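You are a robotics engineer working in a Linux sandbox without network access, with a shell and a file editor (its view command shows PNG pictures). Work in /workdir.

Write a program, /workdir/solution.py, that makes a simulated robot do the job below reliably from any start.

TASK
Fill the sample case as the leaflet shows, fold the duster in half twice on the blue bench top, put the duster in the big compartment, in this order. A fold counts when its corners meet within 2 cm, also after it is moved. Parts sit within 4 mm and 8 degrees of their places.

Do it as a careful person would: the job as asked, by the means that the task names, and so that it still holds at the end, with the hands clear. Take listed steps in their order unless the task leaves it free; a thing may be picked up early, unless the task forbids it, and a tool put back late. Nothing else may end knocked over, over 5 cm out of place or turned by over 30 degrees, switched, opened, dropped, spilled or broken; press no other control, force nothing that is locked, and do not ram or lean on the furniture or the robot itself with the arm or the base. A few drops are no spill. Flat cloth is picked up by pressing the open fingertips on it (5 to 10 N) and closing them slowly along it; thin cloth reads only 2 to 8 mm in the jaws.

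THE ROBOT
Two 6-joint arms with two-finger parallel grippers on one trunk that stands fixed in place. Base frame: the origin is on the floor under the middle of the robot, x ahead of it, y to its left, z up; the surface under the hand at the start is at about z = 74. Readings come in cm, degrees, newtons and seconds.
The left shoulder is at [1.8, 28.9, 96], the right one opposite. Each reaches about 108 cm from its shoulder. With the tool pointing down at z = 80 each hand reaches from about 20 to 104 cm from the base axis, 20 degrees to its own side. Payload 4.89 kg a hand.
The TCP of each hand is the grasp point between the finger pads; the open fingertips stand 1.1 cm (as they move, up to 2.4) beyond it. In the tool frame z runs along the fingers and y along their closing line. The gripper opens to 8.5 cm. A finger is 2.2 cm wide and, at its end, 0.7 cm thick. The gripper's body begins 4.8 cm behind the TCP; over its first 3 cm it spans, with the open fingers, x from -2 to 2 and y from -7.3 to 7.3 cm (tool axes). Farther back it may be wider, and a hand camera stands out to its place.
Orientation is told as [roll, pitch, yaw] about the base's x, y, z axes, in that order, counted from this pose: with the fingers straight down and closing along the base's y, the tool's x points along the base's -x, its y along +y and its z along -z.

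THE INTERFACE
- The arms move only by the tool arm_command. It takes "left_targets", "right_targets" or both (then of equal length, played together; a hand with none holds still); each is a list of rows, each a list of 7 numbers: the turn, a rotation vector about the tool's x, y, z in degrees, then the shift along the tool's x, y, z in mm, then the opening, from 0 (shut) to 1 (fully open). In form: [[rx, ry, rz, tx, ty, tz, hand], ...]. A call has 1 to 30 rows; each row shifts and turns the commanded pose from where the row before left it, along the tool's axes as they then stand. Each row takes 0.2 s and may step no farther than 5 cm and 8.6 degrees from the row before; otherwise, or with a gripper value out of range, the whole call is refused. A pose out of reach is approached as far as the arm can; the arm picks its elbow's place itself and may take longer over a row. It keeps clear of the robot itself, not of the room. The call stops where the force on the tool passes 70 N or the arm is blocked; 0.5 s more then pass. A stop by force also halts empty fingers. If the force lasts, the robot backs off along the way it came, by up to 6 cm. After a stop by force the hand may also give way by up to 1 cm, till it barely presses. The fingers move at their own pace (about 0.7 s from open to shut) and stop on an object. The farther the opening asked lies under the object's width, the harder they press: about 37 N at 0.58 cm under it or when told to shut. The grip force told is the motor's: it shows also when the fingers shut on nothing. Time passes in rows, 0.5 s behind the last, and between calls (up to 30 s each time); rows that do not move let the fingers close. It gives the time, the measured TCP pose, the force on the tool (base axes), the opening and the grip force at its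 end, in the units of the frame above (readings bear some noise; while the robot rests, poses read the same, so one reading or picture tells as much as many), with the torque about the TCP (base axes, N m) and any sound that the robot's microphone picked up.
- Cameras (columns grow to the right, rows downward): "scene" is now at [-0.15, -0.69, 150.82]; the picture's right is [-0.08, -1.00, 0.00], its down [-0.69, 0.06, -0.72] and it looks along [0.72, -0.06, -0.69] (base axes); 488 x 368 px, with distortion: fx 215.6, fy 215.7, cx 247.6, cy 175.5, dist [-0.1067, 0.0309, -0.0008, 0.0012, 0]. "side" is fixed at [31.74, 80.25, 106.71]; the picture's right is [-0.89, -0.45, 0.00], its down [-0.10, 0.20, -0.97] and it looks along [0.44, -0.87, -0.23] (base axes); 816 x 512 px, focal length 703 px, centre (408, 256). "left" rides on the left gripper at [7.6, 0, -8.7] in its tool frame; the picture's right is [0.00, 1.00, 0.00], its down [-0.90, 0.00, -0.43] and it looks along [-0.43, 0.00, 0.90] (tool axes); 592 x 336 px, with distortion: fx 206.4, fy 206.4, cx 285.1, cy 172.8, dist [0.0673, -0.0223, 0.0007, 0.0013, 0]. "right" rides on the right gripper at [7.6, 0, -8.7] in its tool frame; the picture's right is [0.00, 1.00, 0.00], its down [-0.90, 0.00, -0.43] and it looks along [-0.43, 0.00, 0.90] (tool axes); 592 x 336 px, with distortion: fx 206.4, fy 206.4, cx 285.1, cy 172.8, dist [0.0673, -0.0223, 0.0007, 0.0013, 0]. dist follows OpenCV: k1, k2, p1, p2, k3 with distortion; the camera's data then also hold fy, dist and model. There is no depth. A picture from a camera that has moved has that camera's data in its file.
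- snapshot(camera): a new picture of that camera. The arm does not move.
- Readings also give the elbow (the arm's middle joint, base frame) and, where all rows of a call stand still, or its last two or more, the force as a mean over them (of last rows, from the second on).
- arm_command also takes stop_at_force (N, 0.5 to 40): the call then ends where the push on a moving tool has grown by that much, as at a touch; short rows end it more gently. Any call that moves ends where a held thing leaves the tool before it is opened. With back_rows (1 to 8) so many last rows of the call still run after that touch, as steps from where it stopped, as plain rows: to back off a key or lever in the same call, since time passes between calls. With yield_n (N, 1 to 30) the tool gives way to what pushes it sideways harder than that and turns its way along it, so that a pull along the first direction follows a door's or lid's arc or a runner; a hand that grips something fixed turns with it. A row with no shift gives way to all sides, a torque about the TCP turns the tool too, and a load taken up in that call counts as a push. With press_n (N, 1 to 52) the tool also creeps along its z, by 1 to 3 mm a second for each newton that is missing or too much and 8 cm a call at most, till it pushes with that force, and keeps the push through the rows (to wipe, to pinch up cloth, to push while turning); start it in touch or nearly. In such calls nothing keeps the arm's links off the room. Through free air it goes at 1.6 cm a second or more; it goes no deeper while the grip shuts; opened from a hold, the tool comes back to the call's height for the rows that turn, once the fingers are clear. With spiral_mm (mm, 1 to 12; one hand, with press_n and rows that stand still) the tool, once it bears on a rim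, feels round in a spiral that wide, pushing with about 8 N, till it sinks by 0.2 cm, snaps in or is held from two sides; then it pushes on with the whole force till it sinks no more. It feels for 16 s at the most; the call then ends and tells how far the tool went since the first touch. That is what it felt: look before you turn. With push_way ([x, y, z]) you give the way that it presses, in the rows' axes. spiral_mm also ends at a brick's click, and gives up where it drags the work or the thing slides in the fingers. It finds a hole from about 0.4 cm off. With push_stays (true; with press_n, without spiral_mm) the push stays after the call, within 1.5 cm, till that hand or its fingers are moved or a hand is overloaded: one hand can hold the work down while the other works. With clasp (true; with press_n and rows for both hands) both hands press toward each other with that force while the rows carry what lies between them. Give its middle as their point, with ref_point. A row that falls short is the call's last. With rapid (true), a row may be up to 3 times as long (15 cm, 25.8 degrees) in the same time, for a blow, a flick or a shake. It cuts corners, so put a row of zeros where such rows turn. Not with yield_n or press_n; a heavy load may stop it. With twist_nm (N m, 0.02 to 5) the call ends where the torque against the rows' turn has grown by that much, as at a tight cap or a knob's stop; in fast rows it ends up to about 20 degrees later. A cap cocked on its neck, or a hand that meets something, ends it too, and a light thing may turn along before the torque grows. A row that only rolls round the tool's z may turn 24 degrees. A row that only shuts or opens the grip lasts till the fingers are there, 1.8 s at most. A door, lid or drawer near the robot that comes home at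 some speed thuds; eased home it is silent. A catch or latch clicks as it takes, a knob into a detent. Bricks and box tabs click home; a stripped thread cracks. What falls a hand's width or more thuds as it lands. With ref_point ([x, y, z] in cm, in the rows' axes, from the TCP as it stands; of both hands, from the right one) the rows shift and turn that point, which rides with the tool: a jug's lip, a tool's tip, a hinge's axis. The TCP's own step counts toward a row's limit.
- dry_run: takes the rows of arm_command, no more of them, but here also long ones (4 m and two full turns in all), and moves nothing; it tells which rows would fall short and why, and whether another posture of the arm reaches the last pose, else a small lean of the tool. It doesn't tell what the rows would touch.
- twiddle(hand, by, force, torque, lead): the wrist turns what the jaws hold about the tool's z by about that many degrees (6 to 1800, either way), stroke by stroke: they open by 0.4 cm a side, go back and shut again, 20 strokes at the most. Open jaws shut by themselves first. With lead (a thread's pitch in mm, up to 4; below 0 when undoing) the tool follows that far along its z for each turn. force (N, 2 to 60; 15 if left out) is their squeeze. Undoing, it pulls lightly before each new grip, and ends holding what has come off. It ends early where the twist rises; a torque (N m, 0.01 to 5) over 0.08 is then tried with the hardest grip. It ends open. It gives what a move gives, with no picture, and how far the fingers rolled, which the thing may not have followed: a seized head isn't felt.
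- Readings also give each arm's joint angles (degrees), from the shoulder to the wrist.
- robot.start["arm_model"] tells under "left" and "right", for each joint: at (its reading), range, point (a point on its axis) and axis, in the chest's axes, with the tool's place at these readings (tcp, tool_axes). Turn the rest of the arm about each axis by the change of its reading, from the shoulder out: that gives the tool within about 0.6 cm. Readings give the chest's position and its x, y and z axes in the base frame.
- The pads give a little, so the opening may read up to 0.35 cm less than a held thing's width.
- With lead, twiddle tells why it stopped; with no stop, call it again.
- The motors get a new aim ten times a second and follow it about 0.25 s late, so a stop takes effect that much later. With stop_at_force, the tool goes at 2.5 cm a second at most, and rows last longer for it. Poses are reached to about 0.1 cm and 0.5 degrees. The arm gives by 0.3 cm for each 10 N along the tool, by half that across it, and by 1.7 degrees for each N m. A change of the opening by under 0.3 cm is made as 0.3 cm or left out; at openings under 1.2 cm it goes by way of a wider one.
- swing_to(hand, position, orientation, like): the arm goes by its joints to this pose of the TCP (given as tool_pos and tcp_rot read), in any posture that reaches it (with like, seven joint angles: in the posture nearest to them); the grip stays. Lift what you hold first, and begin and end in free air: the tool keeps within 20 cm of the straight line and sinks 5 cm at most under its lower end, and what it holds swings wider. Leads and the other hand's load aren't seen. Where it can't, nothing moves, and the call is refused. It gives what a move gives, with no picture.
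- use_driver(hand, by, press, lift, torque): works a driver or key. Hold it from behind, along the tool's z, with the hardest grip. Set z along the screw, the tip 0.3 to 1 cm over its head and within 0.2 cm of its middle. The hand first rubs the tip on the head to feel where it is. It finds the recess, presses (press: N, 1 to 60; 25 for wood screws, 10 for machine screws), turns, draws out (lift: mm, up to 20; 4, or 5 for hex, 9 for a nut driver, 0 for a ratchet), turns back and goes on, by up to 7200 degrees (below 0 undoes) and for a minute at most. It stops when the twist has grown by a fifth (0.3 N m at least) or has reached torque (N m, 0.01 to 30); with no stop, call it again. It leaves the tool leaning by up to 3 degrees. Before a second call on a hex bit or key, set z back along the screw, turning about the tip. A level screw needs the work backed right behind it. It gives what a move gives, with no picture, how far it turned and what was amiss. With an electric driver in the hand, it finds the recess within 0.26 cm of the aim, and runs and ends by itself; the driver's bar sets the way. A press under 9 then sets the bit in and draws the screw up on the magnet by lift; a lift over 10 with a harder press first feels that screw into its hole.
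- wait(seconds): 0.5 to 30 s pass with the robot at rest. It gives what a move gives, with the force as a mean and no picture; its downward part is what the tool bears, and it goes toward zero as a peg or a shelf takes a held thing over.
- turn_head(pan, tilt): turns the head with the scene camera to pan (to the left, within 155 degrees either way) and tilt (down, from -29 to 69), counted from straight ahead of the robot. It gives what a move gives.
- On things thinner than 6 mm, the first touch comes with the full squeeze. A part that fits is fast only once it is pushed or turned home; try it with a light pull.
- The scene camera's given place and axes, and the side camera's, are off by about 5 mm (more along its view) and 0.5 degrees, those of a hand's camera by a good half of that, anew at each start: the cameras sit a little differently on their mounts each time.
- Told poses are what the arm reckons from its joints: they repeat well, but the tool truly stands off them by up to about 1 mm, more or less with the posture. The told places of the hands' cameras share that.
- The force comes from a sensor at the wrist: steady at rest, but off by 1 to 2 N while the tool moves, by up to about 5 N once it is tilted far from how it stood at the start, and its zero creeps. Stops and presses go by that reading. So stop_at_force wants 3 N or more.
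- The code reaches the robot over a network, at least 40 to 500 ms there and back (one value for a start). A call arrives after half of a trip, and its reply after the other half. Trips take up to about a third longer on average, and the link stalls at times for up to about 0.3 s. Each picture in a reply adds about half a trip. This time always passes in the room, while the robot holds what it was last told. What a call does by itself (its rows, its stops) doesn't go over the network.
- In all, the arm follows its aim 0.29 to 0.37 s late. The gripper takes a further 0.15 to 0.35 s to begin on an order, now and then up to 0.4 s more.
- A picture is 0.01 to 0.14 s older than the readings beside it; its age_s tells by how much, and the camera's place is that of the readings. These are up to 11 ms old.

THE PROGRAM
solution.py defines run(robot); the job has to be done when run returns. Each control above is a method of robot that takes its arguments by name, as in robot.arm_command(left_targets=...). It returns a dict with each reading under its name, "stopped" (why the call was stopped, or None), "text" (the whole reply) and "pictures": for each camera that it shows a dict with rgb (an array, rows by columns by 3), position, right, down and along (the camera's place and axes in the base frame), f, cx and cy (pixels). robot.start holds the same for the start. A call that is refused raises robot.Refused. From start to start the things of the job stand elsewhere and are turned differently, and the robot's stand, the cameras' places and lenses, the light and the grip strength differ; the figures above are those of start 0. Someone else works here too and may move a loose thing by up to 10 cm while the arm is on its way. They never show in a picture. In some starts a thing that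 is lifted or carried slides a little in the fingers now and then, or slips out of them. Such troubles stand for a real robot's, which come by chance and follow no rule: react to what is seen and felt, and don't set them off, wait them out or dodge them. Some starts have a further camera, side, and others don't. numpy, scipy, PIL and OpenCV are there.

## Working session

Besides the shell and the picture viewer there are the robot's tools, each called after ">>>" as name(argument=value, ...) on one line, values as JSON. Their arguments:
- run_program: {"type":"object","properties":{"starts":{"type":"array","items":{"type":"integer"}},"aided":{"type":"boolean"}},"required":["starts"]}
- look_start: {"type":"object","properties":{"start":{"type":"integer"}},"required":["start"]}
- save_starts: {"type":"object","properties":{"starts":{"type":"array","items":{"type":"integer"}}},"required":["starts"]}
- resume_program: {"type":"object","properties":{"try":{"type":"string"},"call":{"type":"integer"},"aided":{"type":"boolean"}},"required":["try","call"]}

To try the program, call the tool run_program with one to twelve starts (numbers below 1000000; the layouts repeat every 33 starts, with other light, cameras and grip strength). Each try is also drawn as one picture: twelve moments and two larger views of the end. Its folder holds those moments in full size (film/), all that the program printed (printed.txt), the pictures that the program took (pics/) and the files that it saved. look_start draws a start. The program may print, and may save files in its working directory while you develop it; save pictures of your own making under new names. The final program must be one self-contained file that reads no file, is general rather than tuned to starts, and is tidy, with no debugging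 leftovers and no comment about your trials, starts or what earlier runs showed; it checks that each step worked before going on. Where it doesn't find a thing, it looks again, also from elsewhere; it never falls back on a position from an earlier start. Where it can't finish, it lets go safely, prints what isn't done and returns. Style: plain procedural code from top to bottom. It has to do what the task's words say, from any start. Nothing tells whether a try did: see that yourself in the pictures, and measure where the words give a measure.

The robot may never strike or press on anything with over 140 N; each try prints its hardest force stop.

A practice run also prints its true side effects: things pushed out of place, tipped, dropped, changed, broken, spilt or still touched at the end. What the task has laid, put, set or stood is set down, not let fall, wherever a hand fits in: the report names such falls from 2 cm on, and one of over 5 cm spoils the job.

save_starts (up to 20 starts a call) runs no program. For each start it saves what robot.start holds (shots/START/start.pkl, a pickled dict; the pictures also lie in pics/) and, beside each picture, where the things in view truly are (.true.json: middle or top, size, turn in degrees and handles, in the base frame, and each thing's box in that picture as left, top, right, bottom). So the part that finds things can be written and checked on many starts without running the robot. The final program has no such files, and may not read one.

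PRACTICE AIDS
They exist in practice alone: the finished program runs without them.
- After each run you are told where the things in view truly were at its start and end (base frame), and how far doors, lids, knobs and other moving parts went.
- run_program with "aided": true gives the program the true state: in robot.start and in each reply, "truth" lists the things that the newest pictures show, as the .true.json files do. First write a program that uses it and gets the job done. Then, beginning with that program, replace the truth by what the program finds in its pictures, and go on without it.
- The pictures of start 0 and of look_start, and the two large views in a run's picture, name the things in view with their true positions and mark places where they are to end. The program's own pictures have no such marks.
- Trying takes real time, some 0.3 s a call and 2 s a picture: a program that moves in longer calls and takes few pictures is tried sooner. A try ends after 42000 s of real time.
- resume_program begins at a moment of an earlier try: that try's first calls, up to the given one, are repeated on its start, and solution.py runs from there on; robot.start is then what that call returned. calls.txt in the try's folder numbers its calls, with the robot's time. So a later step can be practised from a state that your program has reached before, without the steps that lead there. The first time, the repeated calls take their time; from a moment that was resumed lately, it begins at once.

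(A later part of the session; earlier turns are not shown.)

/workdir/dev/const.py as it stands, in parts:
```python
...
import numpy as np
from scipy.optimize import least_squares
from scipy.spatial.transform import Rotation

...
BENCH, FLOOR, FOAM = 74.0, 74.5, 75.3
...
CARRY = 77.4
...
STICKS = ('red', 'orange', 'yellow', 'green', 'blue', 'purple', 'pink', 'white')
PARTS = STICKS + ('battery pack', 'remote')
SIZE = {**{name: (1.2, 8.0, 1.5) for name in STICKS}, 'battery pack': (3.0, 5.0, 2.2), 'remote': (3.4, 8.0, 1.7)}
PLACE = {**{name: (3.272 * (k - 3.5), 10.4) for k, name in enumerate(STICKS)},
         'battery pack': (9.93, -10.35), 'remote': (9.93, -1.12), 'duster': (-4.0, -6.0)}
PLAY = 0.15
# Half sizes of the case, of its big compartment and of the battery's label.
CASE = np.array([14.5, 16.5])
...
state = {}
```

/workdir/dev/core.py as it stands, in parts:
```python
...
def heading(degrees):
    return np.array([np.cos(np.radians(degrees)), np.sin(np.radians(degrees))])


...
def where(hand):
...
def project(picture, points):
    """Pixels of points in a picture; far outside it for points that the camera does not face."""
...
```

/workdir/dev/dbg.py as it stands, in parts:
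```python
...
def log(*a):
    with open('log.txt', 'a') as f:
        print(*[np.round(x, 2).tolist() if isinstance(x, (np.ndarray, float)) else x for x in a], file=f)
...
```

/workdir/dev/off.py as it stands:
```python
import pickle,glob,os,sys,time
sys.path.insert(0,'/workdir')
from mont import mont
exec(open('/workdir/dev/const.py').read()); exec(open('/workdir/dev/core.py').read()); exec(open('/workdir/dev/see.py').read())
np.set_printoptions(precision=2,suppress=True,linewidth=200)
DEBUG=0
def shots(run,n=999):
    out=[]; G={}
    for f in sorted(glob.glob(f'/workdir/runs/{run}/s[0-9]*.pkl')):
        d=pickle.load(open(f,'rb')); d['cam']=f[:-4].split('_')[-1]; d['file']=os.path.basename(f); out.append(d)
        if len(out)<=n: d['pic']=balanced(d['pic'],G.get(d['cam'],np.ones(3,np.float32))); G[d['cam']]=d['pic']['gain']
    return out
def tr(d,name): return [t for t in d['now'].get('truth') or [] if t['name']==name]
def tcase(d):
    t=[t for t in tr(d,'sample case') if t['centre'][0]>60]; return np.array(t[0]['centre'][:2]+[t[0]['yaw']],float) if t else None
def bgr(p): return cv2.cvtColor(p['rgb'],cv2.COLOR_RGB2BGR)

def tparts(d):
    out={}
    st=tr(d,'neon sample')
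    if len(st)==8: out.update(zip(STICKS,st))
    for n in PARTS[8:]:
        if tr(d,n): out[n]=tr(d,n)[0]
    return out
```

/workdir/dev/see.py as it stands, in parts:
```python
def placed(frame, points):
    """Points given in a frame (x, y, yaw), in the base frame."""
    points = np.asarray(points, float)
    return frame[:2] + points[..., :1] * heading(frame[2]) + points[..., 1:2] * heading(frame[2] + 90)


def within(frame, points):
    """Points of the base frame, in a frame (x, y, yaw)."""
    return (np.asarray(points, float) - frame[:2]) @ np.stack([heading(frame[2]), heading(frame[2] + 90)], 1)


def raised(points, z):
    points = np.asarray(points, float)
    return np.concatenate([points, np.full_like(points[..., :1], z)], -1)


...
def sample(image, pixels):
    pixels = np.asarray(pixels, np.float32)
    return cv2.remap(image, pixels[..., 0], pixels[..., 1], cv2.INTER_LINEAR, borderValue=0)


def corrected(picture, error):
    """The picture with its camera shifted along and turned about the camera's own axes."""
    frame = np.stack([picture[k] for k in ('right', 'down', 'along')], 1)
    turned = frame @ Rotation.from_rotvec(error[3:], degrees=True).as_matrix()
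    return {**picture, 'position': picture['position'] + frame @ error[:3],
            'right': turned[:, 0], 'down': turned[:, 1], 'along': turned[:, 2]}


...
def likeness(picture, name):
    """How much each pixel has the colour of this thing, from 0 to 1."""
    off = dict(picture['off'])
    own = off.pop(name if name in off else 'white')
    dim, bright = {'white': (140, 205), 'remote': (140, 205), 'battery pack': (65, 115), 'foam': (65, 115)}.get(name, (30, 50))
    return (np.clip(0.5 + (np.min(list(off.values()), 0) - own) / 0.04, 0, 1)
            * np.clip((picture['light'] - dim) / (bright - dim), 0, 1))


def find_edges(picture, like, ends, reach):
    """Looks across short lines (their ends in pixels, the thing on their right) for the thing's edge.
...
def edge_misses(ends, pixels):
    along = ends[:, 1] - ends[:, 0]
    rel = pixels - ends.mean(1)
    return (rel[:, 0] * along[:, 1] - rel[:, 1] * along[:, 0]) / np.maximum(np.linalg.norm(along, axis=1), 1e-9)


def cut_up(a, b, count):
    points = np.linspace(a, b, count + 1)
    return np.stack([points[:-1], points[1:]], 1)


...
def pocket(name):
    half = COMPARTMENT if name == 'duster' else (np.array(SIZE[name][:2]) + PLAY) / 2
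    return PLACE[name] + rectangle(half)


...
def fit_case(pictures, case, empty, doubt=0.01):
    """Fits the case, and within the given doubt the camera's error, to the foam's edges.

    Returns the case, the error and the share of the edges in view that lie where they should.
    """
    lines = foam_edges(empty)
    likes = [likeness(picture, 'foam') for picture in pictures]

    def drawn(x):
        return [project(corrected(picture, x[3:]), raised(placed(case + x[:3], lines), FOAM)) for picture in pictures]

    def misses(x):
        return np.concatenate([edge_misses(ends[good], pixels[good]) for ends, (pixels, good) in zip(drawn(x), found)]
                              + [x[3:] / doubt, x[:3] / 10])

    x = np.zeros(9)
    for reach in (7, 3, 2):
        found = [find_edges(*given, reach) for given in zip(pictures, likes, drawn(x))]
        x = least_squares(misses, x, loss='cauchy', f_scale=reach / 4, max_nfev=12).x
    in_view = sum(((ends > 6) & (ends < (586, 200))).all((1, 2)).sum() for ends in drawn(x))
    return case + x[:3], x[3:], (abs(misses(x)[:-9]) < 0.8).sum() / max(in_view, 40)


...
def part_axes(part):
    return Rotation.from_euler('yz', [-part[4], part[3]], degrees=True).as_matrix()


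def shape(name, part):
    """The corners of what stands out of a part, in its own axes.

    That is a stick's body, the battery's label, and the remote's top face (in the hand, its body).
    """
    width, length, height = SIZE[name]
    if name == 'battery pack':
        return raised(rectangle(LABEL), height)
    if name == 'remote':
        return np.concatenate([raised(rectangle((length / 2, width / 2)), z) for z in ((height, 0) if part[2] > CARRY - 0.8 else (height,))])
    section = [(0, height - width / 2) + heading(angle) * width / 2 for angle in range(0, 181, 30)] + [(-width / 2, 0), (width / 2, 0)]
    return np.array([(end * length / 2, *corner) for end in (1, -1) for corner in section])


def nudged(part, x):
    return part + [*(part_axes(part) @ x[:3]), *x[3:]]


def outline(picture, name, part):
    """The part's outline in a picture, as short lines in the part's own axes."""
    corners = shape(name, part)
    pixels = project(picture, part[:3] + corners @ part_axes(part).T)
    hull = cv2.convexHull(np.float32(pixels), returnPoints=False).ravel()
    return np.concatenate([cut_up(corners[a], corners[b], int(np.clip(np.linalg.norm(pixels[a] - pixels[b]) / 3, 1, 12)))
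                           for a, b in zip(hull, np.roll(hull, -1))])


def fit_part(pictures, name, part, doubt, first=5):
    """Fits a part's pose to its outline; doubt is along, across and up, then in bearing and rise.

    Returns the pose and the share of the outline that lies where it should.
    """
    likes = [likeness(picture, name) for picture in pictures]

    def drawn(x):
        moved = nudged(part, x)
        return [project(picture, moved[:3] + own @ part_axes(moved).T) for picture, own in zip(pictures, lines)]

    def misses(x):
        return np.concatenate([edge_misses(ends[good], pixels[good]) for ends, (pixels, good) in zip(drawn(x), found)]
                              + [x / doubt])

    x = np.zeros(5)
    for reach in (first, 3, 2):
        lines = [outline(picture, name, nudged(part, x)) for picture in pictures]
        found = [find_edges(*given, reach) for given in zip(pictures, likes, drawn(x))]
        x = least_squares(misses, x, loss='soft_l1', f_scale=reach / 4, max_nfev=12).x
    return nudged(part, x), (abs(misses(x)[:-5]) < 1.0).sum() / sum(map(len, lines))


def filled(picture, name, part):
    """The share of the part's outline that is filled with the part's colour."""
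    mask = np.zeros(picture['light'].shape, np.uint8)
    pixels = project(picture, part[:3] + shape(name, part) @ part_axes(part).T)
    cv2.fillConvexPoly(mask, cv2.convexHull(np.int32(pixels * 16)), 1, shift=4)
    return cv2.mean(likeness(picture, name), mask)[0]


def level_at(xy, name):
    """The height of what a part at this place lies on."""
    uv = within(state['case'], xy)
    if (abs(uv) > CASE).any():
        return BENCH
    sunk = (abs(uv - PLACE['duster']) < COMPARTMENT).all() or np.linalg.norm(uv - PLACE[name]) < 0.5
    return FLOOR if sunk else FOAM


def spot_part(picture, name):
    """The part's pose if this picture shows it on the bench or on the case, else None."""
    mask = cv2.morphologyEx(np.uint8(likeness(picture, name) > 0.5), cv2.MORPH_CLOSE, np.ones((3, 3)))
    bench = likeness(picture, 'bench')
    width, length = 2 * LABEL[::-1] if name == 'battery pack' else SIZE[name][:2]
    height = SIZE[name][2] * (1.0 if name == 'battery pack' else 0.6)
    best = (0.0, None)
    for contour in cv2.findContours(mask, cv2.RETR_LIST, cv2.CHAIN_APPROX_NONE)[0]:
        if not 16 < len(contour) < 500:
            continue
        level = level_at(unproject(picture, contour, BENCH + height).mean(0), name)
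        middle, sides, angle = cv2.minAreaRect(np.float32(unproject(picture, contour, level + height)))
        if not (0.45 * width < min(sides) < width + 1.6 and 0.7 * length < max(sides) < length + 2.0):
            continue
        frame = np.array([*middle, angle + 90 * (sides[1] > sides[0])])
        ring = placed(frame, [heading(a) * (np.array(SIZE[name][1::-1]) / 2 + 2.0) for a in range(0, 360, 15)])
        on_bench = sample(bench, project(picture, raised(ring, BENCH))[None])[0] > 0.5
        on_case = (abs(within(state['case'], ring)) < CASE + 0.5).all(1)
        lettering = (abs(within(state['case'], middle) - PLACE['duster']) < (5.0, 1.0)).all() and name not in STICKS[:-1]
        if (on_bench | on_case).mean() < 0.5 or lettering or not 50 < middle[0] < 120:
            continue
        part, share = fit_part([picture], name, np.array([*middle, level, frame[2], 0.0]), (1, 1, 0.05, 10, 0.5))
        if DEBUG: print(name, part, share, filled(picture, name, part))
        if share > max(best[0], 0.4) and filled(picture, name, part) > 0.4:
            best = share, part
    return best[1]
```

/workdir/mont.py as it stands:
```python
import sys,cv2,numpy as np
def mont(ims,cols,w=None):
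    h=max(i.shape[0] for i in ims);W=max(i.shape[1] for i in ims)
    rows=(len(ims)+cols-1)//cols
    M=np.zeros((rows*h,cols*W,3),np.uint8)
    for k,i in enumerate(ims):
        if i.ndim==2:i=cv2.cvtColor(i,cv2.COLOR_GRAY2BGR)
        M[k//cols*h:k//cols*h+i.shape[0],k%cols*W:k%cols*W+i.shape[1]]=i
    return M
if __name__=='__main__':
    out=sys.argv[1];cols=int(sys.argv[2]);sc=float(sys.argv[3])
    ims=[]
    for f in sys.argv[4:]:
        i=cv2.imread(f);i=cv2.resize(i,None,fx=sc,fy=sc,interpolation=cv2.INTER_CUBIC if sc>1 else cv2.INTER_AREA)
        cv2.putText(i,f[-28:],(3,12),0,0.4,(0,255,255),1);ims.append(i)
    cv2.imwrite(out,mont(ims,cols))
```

```bash
cd /workdir; python3 - <<'E'
s=open('dev/see.py').read()
s=s.replace("""    section = [(0, height - width / 2) + heading(angle) * width / 2 for angle in range(0, 181, 30)] + [(-width / 2, 0), (width / 2, 0)]
""","""    hidden = FOAM - FLOOR if abs(part[2] - FLOOR) < 0.2 and np.linalg.norm(within(state['case'], part[:2]) - PLACE[name]) < 1 else 0
    section = [(0, height - width / 2) + heading(angle) * width / 2 for angle in range(0, 181, 30)]
    section += [(-width / 2, hidden), (width / 2, hidden)]
""")
s=s.replace("/ 3, 1, 12)))","/ 3, 1, 8)))")
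s=s.replace("""        moved = nudged(part, x)
        return [project""","""        moved = nudged(part, x[:5])
        return [project""")
s=s.replace("""        return np.concatenate([edge_misses(ends[good], pixels[good]) for ends, (pixels, good) in zip(drawn(x), found)]
                              + [x / doubt])

    x = np.zeros(5)
    for reach in (first, 3, 2):
        lines = [outline(picture, name, nudged(part, x)) for picture in pictures]
        found = [find_edges(*given, reach) for given in zip(pictures, likes, drawn(x))]
        x = least_squares(misses, x, loss='soft_l1', f_scale=reach / 4, max_nfev=12).x
    return nudged(part, x), (abs(misses(x)[:-5]) < 1.0).sum() / sum(map(len, lines))""","""        return np.concatenate([edge_misses(ends[good], pixels[good]) - x[5] for ends, (pixels, good) in zip(drawn(x), found)]
                              + [x / (*doubt, 0.3)])

    x = np.zeros(6)
    for reach in (first, 3, 2):
        lines = [outline(picture, name, nudged(part, x[:5])) for picture in pictures]
        found = [find_edges(*given, reach) for given in zip(pictures, likes, drawn(x))]
        x = least_squares(misses, x, loss=forgiving, args=(), max_nfev=12).x if 0 else robust_fit(misses, x, reach / 3)
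    return nudged(part, x[:5]), (abs(misses(x)[:-6]) < 1.0).sum() / sum(map(len, lines))""")
s=s.replace("least_squares(misses, x, loss=forgiving, args=(), max_nfev=12).x if 0 else ","")
s=s.replace("x = least_squares(misses, x, loss='cauchy', f_scale=reach / 4, max_nfev=12).x","x = robust_fit(misses, x, reach / 4)")
s=s.replace("+ [x[3:] / doubt, x[:3] / 10])","+ [x[:3] / 10, x[3:] / doubt])")
s=s.replace('''def cut_up''','''def robust_fit(misses, x, scale):
    """Least squares that heeds wide misses little. The last misses, one for each unknown, are kept in full."""
    for _ in range(6):
        now = misses(x)
        slopes = np.stack([(misses(x + step) - now) / 1e-3 for step in np.eye(len(x)) * 1e-3], 1)
        weights = 1 / np.sqrt(1 + (now / scale) ** 2)
        weights[-len(x):] = 1
        x = x - np.linalg.lstsq(slopes * weights[:, None], now * weights, rcond=None)[0]
    return x


def cut_up''')
s=s.replace("""    in_view = sum(((ends > 6) & (ends < (586, 200))).all((1, 2)).sum() for ends in drawn(x))
    return case + x[:3], x[3:], (abs(misses(x)[:-9]) < 0.8).sum() / max(in_view, 40)""","""    in_view = sum(((ends > 6) & (ends < (586, 200))).all((1, 2)).sum() for ends in drawn(x))
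    return case + x[:3], x[3:], min(1.0, (abs(misses(x)[:-9]) < 0.8).sum() / max(in_view, 30))""")
open('dev/see.py','w').write(s)
s=open('dev/const.py').read().replace("from scipy.optimize import least_squares\n","")
open('dev/const.py','w').write(s)
E
cat > dev/t9.py <<'E'
exec(open('/workdir/dev/off.py').read())
import re
ims=[]; out=[]
for s in [0,4,7,16,17,22]:
    S=shots(f'008_start{s}'); state['case']=tcase(S[1])
    for d in S[2:]:
        t=tr(d,'battery pack')
        if not t: continue
        t=t[0]; p=d['pic']; uv=project(p,[*t['centre'][:2],t['foot_top_z'][1]])
        if abs(uv[0]-285)>15 or not 50<uv[1]<300 or t['centre'][2]<75.3 and uv[1]>190: continue
        f=np.array([*t['centre'][:2],t['yaw']+90]); g=np.stack(np.meshgrid(np.arange(-3.5,3.5,.04),np.arange(-2.2,2.2,.04),indexing='ij'),-1)
        ims.append(sample(bgr(p),project(p,raised(placed(f,g),t['foot_top_z'][1]))))
        if t['centre'][2]<75.3:
            m=sample(p['light'],project(p,raised(placed(f,g),76.2)))>140; m&=sample(likeness(p,'foam'),project(p,raised(placed(f,g),76.2)))>.5; out.append(((m.sum(1)>8).sum()*.04,(m.sum(0)>8).sum()*.04))
print(np.array(out)); cv2.imwrite('tmp/a.png',mont(ims[:14],14))
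E
python3 dev/t9.py
```

```text
[[3.4  2.28]
 [3.52 2.28]
 [3.48 2.28]
 [3.52 2.28]
 [3.48 2.32]
 [3.56 2.36]]
```

View /workdir/tmp/a.png

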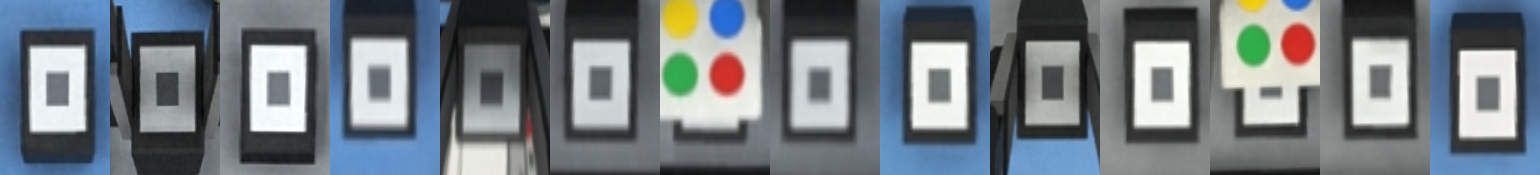

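```bash
cd /workdir; sed -i 's/^LABEL = .*/LABEL = np.array([1.75, 1.15])/' dev/const.py; python3 - <<'E'
s=open('dev/see.py').read()
s=s.replace("""    dim, bright = {'white': (140, 205), 'remote': (140, 205), 'battery pack': (65, 115), 'foam': (65, 115)}.get(name, (30, 50))
""","""    dim, bright = {'white': (140, 205), 'remote': (140, 205), 'battery pack': (65, 115), 'foam': (65, 115),
                   'shaded label': (30, 90)}.get(name, (30, 50))
""")
s=s.replace("""    likes = [likeness(picture, name) for picture in pictures]

    def drawn(x):
        moved""","""    likes = [likeness(picture, 'shaded label' if name == 'battery pack' and in_hand(part) else name) for picture in pictures]

    def drawn(x):
        moved""")
s=s.replace("((height, 0) if part[2] > CARRY - 0.8 else (height,))","((height, 0) if in_hand(part) else (height,))")
s=s.replace("def shape(","""def in_hand(part):
    return part[2] > CARRY - 0.8


def shape(""")
s+='''

def seat(name):
    """The part's pose in its pocket."""
    return np.array([*placed(state['case'], PLACE[name]), FLOOR, state['case'][2] + 90, 0.0])


def seating(picture, name):
    """How far off its seat the part's worse end looks in this picture."""
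    part, share = fit_part([picture], name, seat(name), (0.5, 0.5, 0.01, 5, 0.1))
    off = part_axes(seat(name)).T @ (part[:3] - seat(name)[:3])
    swing = np.radians(abs(part[3] - seat(name)[3])) * SIZE[name][1] / 2
    return abs(off[0]), abs(off[1]) + swing, share, filled(picture, name, seat(name))
'''
open('dev/see.py','w').write(s)
E
cat > dev/t8.py <<'E'
exec(open('/workdir/dev/off.py').read())
import re
A={k:[] for k in ('pick','hand','seat')}
for s in [0,2,4,5,6,7,16,20]:
    S=shots(f'008_start{s}')
    names=[m.group(1) for m in re.finditer(r'(\w+) plan \(',open(f'runs/008_start{s}/log.txt').read())]
    names=[n if n!='battery' else 'battery pack' for n in names]
    for k,n in enumerate(names):
        a,b,c=S[2+3*k:5+3*k]; empty=[m for m in PARTS if m not in names[:k]]
        def near(d,xy,n): return min([t for t in d['now']['truth'] if t['name']==('neon sample' if n in STICKS else n)] or [None],key=lambda t:t and np.linalg.norm(np.array(t['centre'])-xy))
        state['case']=tcase(S[1])
        if b['now'][b['cam']+'_finger_gap']<0.5: continue
        state['now']=b['now']; w=where(b['cam']); t=near(b,w[:3],n)
        true=np.array([*t['centre'][:2],t['centre'][2]-t['size'][2]/2,w[3],0])
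        D=(0.5,0.3,0.15,0.5,4)
        f0,sh=fit_part([b['pic']],n,true,D,9)
        f1,sh1=fit_part([b['pic']],n,nudged(true,np.array([0.4,0,-0.2,0,4])),D,9)
        cs,e,shc=fit_case([b['pic']],tcase(b),empty)
        end=lambda f:part_axes(true).T@(nudged(f,np.array([-SIZE[n][1]/2,0,0,0,0]))[:3]-nudged(true,np.array([-SIZE[n][1]/2,0,0,0,0]))[:3])
        dc=within(np.array([0,0,w[3]]),placed(cs,PLACE[n])-placed(tcase(b),PLACE[n]))
        A['hand'].append((s,n,*(end(f0)[:2]-dc),end(f0)[2],f0[4],sh,*(end(f1)-end(f0))[[0,2]],f1[4]-f0[4],sh1,shc))
        for d in (c,):
            state['case'],e,shc=fit_case([d['pic']],tcase(d),[m for m in empty if m!=n])
            for m in names[:k]:
                g=seat(m); rel=part_axes(g).T@(d['pic']['position']-g[:3]); uv=project(d['pic'],[nudged(g,np.array([e,0,0,0,0]))[:3] for e in(-4.5,4.5)])
                if not 0.3<abs(rel[1])/rel[2]<1.0 or not ((uv>5)&(uv<(585,205))).all(): continue
                t=near(d,g[:3],m)
                if np.linalg.norm(t['centre']-g[:3])>2.5: continue
                A['seat'].append((t['foot_top_z'][1]-t['size'][2]-74.5,s,m,*seating(d['pic'],m),rel[1]/rel[2]))
H=np.array([a[2:] for a in A['hand']]); print('hand: near end rel slot(3) rise share | redo dx dz rise share | case share')
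for kind in (STICKS,('battery pack',),('remote',)):
    m=[a[1] in kind for a in A['hand']]; print(kind[0]); print(np.percentile(H[m],[0,50,100],axis=0))
ok=np.array([a[3:] for a in A['seat'] if a[0]<0.15]); print('seated',len(ok)); print(np.percentile(ok,[0,5,50,95,100],axis=0))
bad=np.array([a[3:] for a in A['seat'] if a[0]>=0.15]); print(len(bad)); print(bad[np.argsort(bad[:,1])][:10])
E
python3 dev/t8.py
```

```text
hand: near end rel slot(3) rise share | redo dx dz rise share | case share
red
[[-0.22 -0.33 -0.26 -1.55  0.65  0.12 -0.45  1.08  0.65  0.33]
 [ 0.02 -0.   -0.1   1.1   0.83  0.13 -0.39  2.44  0.83  0.98]
 [ 0.22  0.23  0.11  5.02  0.94  0.3  -0.24  3.15  1.    1.  ]]
battery pack
[[-0.04 -0.08 -0.45 -0.22  0.8   0.16 -0.3   0.39  0.8   0.55]
 [ 0.16 -0.   -0.1   0.27  1.    0.19 -0.18  0.75  1.    0.92]
 [ 0.4   0.14  0.03 11.26  1.    0.24 -0.1   2.29  1.    1.  ]]
remote
[[-0.06 -0.1  -0.   -2.62  0.8   0.06 -0.45  0.6   0.57  0.62]
 [-0.03  0.04  0.03 -1.43  0.84  0.08 -0.16  0.76  0.83  0.9 ]
 [ 0.17  0.09  0.22 -0.36  0.86  0.15 -0.14  6.79  0.88  1.  ]]
seated 102
[[ 0.    0.03  0.43  0.65 -0.95]
 [ 0.01  0.06  0.54  0.72 -0.93]
 [ 0.08  0.15  0.86  0.91 -0.59]
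 [ 0.19  0.48  1.    0.99 -0.31]
 [ 0.23  0.6   1.    1.   -0.3 ]]
32
[[ 0.09  0.05  0.68  0.98 -0.32]
 [ 0.42  0.05  0.64  0.96 -0.32]
 [ 0.46  0.07  0.61  0.95 -0.31]
 [ 0.58  0.09  0.57  0.82 -0.64]
 [ 0.21  0.09  0.75  0.94 -0.48]
 [ 0.12  0.1   0.64  0.98 -0.49]
 [ 0.1   0.11  0.5   1.   -0.32]
 [ 0.21  0.12  0.64  0.93 -0.31]
 [ 0.28  0.13  0.68  0.94 -0.44]
 [ 0.34  0.14  0.61  0.97 -0.49]]
```

```bash
cd /workdir; python3 - <<'E'
s=open('dev/t8.py').read()
s=s.replace("state['case'],e,shc=fit_case([d['pic']],tcase(d),[m for m in empty if m!=n])","state['case'],e,shc=fit_case([d['pic']],tcase(d),[m for m in empty if m!=n],0.3); d['pic']=corrected(d['pic'],e)")
s=s.replace("print(bad[np.argsort(bad[:,1])][:10])","[print(a[1],a[2],np.array([a[0],*a[3:]])) for a in sorted([a for a in A['seat'] if a[0]>=0.15],key=lambda a:a[4])[:8]]; [print('ok',a[1],a[2],np.array([a[0],*a[3:]])) for a in sorted([a for a in A['seat'] if a[0]<0.15],key=lambda a:-a[4])[:8]]")
open('dev/t8.py','w').write(s)
E
python3 dev/t8.py | tail -23
```

```text
seated 106
[[ 0.    0.01  0.39  0.81 -0.96]
 [ 0.    0.02  0.54  0.89 -0.94]
 [ 0.06  0.09  0.86  0.97 -0.51]
 [ 0.2   0.21  1.    0.99 -0.31]
 [ 0.21  0.25  1.    1.   -0.3 ]]
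31
5 orange [ 0.8   0.08  0.02  0.68  0.98 -0.33]
6 green [ 0.9   0.65  0.04  0.57  0.89 -0.34]
5 red [ 0.5   0.11  0.06  0.61  0.96 -0.49]
6 green [ 0.9   0.58  0.07  0.64  0.9  -0.46]
5 green [ 0.8   0.43  0.08  0.68  0.95 -0.31]
2 green [ 0.9   0.46  0.09  0.57  0.95 -0.31]
20 blue [ 0.8   0.2   0.09  0.75  0.94 -0.48]
20 blue [ 0.8   0.19  0.09  0.64  0.92 -0.31]
ok 16 yellow [ 0.    0.1   0.25  0.64  0.98 -0.79]
ok 16 orange [ 0.    0.07  0.25  0.46  0.97 -0.79]
ok 0 red [ 0.    0.01  0.23  0.57  0.93 -0.94]
ok 6 yellow [ 0.    0.01  0.22  0.61  0.98 -0.5 ]
ok 2 yellow [ 0.    0.03  0.21  0.57  0.95 -0.47]
ok 4 yellow [ 0.    0.11  0.21  0.79  0.98 -0.79]
ok 4 blue [ 0.    0.07  0.2   0.64  0.94 -0.47]
ok 6 yellow [ 0.    0.03  0.2   0.75  0.98 -0.32]
```

```bash
cd /workdir; python3 - <<'E'
s=open('dev/see.py').read()
i=s.index("def filled"); j=s.index("def level_at")
s=s[:i]+'''def cover(picture, name, part):
    """The share of the part's outline that is filled with its colour, and the cm2 of that colour just outside it."""
    outside = np.ones(picture['light'].shape, np.uint8)
    pixels = project(picture, part[:3] + shape(name, part) @ part_axes(part).T)
    cv2.fillConvexPoly(outside, cv2.convexHull(np.int32(pixels * 16)), 0, shift=4)
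    pixel = (part[:3] - picture['position']) @ picture['along'] / picture['f']
    away = cv2.distanceTransform(outside, cv2.DIST_L2, 3) * pixel
    like = likeness(picture, name) > 0.6
    return like[outside == 0].sum() / max((outside == 0).sum(), 1), like[(away > 0.12 + pixel) & (away < 1.0)].sum() * pixel ** 2


'''+s[j:]
s=s.replace("filled(picture, name, part) > 0.4","cover(picture, name, part)[0] > 0.4").replace("print(name, part, share, filled(picture, name, part))","print(name, part, share, cover(picture, name, part))")
s=s[:s.index("\n\ndef seating")]
open('dev/see.py','w').write(s)
s=open('dev/t8.py').read()
s=s.replace("*seating(d['pic'],m)","*cover(d['pic'],m,g)").replace("0.3<abs(rel[1])/rel[2]<1.0","0.45<abs(rel[1])/rel[2]<1.3").replace("for d in (c,):","for d in (b,c):").replace("for m in names[:k]:","for m in names[:k+(d is c)]:")
open('dev/t8.py','w').write(s)
E
python3 dev/t8.py | tail -23
```

```text
seated 155
[[ 0.8   0.   -1.28]
 [ 0.88  0.   -1.11]
 [ 0.97  0.   -0.77]
 [ 0.99  0.85 -0.47]
 [ 1.    1.52 -0.45]]
45
5 green [ 0.8   0.96  0.49 -0.47]
20 blue [ 0.8   0.94  0.59 -0.48]
5 green [ 0.8   0.95  0.6  -0.59]
5 orange [ 0.8   0.97  0.67 -0.49]
5 blue [ 0.8   0.96  0.8  -0.62]
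2 green [ 0.9   0.94  0.83 -0.47]
5 orange [ 0.8   0.98  0.86 -0.64]
6 green [ 0.9   0.9   0.99 -0.46]
ok 16 orange [ 0.    0.97  1.52 -1.07]
ok 16 orange [ 0.    0.94  1.42 -0.95]
ok 16 yellow [ 0.    1.    1.19 -1.07]
ok 6 yellow [ 0.    0.98  1.04 -1.07]
ok 16 yellow [ 0.    0.98  1.01 -0.85]
ok 16 orange [ 0.    0.98  0.97 -0.94]
ok 6 yellow [ 0.    0.98  0.9  -0.68]
ok 7 orange [ 0.    0.98  0.89 -1.  ]
```

```bash
cd /workdir; python3 - <<'E'
s=open('dev/see.py').read()
i=s.index("def cover"); j=s.index("def level_at")
s=s[:i]+'''def distance_from(picture, name, part):
    """For each pixel, how many pixels it lies outside the part's outline."""
    outside = np.ones(picture['light'].shape, np.uint8)
    pixels = project(picture, part[:3] + shape(name, part) @ part_axes(part).T)
    cv2.fillConvexPoly(outside, cv2.convexHull(np.int32(pixels * 16)), 0, shift=4)
    return cv2.distanceTransform(outside, cv2.DIST_L2, 3)


def filled(picture, name, part):
    """The share of the part's outline that has the part's colour."""
    return cv2.mean(np.uint8(likeness(picture, name) > 0.5), np.uint8(distance_from(picture, name, part) == 0))[0]


'''+s[j:]
s=s.replace("cover(picture, name, part)[0] > 0.4","filled(picture, name, part) > 0.4").replace("cover(picture, name, part))","filled(picture, name, part))")
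s+='''

def overflow(picture, name):
    """The cm2 of the part's colour that show outside of where the part would be seen if it sat in its pocket."""
    pixel = (seat(name)[:3] - picture['position']) @ picture['along'] / picture['f']
    away = distance_from(picture, name, seat(name)) * pixel
    rim = (away > 0.12 + pixel) & (away < 1.0)
    for other in STICKS:
        if other != name:
            rim &= distance_from(picture, other, seat(other)) > 3
    return (likeness(picture, name)[rim] > 0.6).sum() * pixel ** 2
'''
open('dev/see.py','w').write(s)
s=open('dev/t8.py').read()
s=s.replace("*cover(d['pic'],m,g)","filled(d['pic'],m,g),overflow(d['pic'],m)").replace("[:8]]","[:4]]")
open('dev/t8.py','w').write(s)
E
python3 dev/t8.py | tail -15
```

```text
seated 155
[[ 0.81  0.   -1.28]
 [ 0.89  0.   -1.11]
 [ 0.97  0.   -0.77]
 [ 0.99  0.81 -0.47]
 [ 1.    1.52 -0.45]]
45
5 green [ 0.8   0.96  0.49 -0.47]
20 blue [ 0.8   0.95  0.59 -0.48]
5 green [ 0.8   0.96  0.6  -0.59]
5 orange [ 0.8   0.98  0.67 -0.49]
ok 16 orange [ 0.    0.97  1.52 -1.07]
ok 16 orange [ 0.    0.94  1.42 -0.95]
ok 16 yellow [ 0.    1.    1.19 -1.07]
ok 16 yellow [ 0.    0.99  1.01 -0.85]
```

```bash
cd /workdir; cat > dev/t10.py <<'E'
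exec(open('/workdir/dev/off.py').read())
S=shots('008_start16'); ims=[]
for d in (S[15],S[18]):
    state['case'],e,shc=fit_case([d['pic']],tcase(d),PARTS[6:],0.3); p=corrected(d['pic'],e)
    im=bgr(p).copy(); m=np.zeros_like(im)
    m[likeness(p,'orange')>0.6]=(0,140,255); m[likeness(p,'yellow')>0.6]=(0,255,255)
    for n in STICKS[:4]:
        D=distance_from(p,n,seat(n)); m[(D>0)&(D<1.1)]=(255,0,0)
    ims+=[cv2.resize(x[60:260,20:220],None,fx=2,fy=2,interpolation=cv2.INTER_NEAREST) for x in (im,m)]
cv2.imwrite('tmp/a.png',mont(ims,4))
E
python3 dev/t10.py
```

```text
(no output)
```

View /workdir/tmp/a.png

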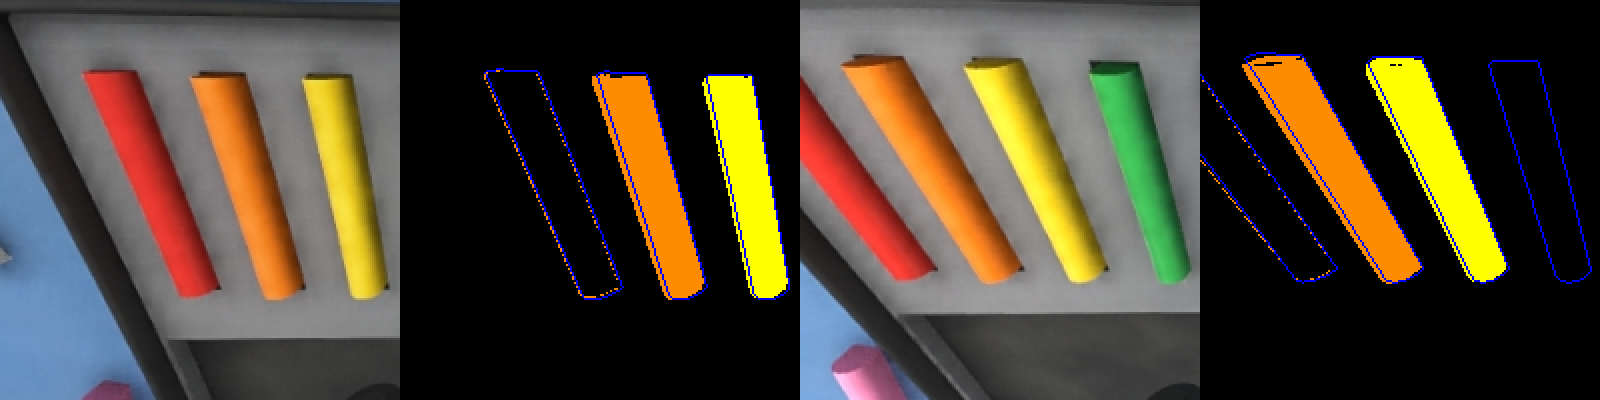

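```bash
cd /workdir; python3 - <<'E'
s=open('dev/see.py').read()
s=s.replace("section = [(0, height - width / 2) + heading(angle) * width / 2 for","section = [(0, height - DOME) + heading(angle) * (width / 2, DOME) for")
open('dev/see.py','w').write(s)
s=open('dev/const.py').read().replace("PLAY = 0.15","PLAY = 0.15\nDOME = 0.25")
open('dev/const.py','w').write(s)
E
python3 dev/t8.py
```

```text
hand: near end rel slot(3) rise share | redo dx dz rise share | case share
red
[[-0.23 -0.35 -0.23 -1.94  0.61  0.12 -0.6  -0.65  0.59  0.33]
 [ 0.   -0.   -0.1   0.52  0.81  0.13 -0.38  2.43  0.83  0.98]
 [ 0.25  0.19  0.12  4.09  0.97  0.3  -0.15  3.88  0.94  1.  ]]
battery pack
[[-0.04 -0.08 -0.45 -0.22  0.8   0.16 -0.3   0.39  0.8   0.55]
 [ 0.16 -0.   -0.1   0.27  1.    0.19 -0.18  0.75  1.    0.92]
 [ 0.4   0.14  0.03 11.26  1.    0.24 -0.1   2.29  1.    1.  ]]
remote
[[-0.06 -0.1  -0.   -2.62  0.8   0.06 -0.45  0.6   0.57  0.62]
 [-0.03  0.04  0.03 -1.43  0.84  0.08 -0.16  0.76  0.83  0.9 ]
 [ 0.17  0.09  0.22 -0.36  0.86  0.15 -0.14  6.79  0.88  1.  ]]
seated 155
[[ 0.75  0.   -1.28]
 [ 0.82  0.   -1.11]
 [ 0.92  0.   -0.77]
 [ 0.99  0.   -0.47]
 [ 1.    0.03 -0.45]]
45
20 blue [ 0.8   0.93  0.2  -0.48]
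5 green [ 0.8   0.95  0.29 -0.59]
5 green [ 0.8   0.95  0.33 -0.47]
5 orange [ 0.8   0.94  0.35 -0.49]
ok 16 orange [ 0.    0.97  0.03 -1.07]
ok 16 orange [ 0.    0.94  0.01 -0.95]
ok 0 red [ 0.    0.9   0.   -0.64]
ok 0 red [ 0.    0.92  0.   -0.47]
```

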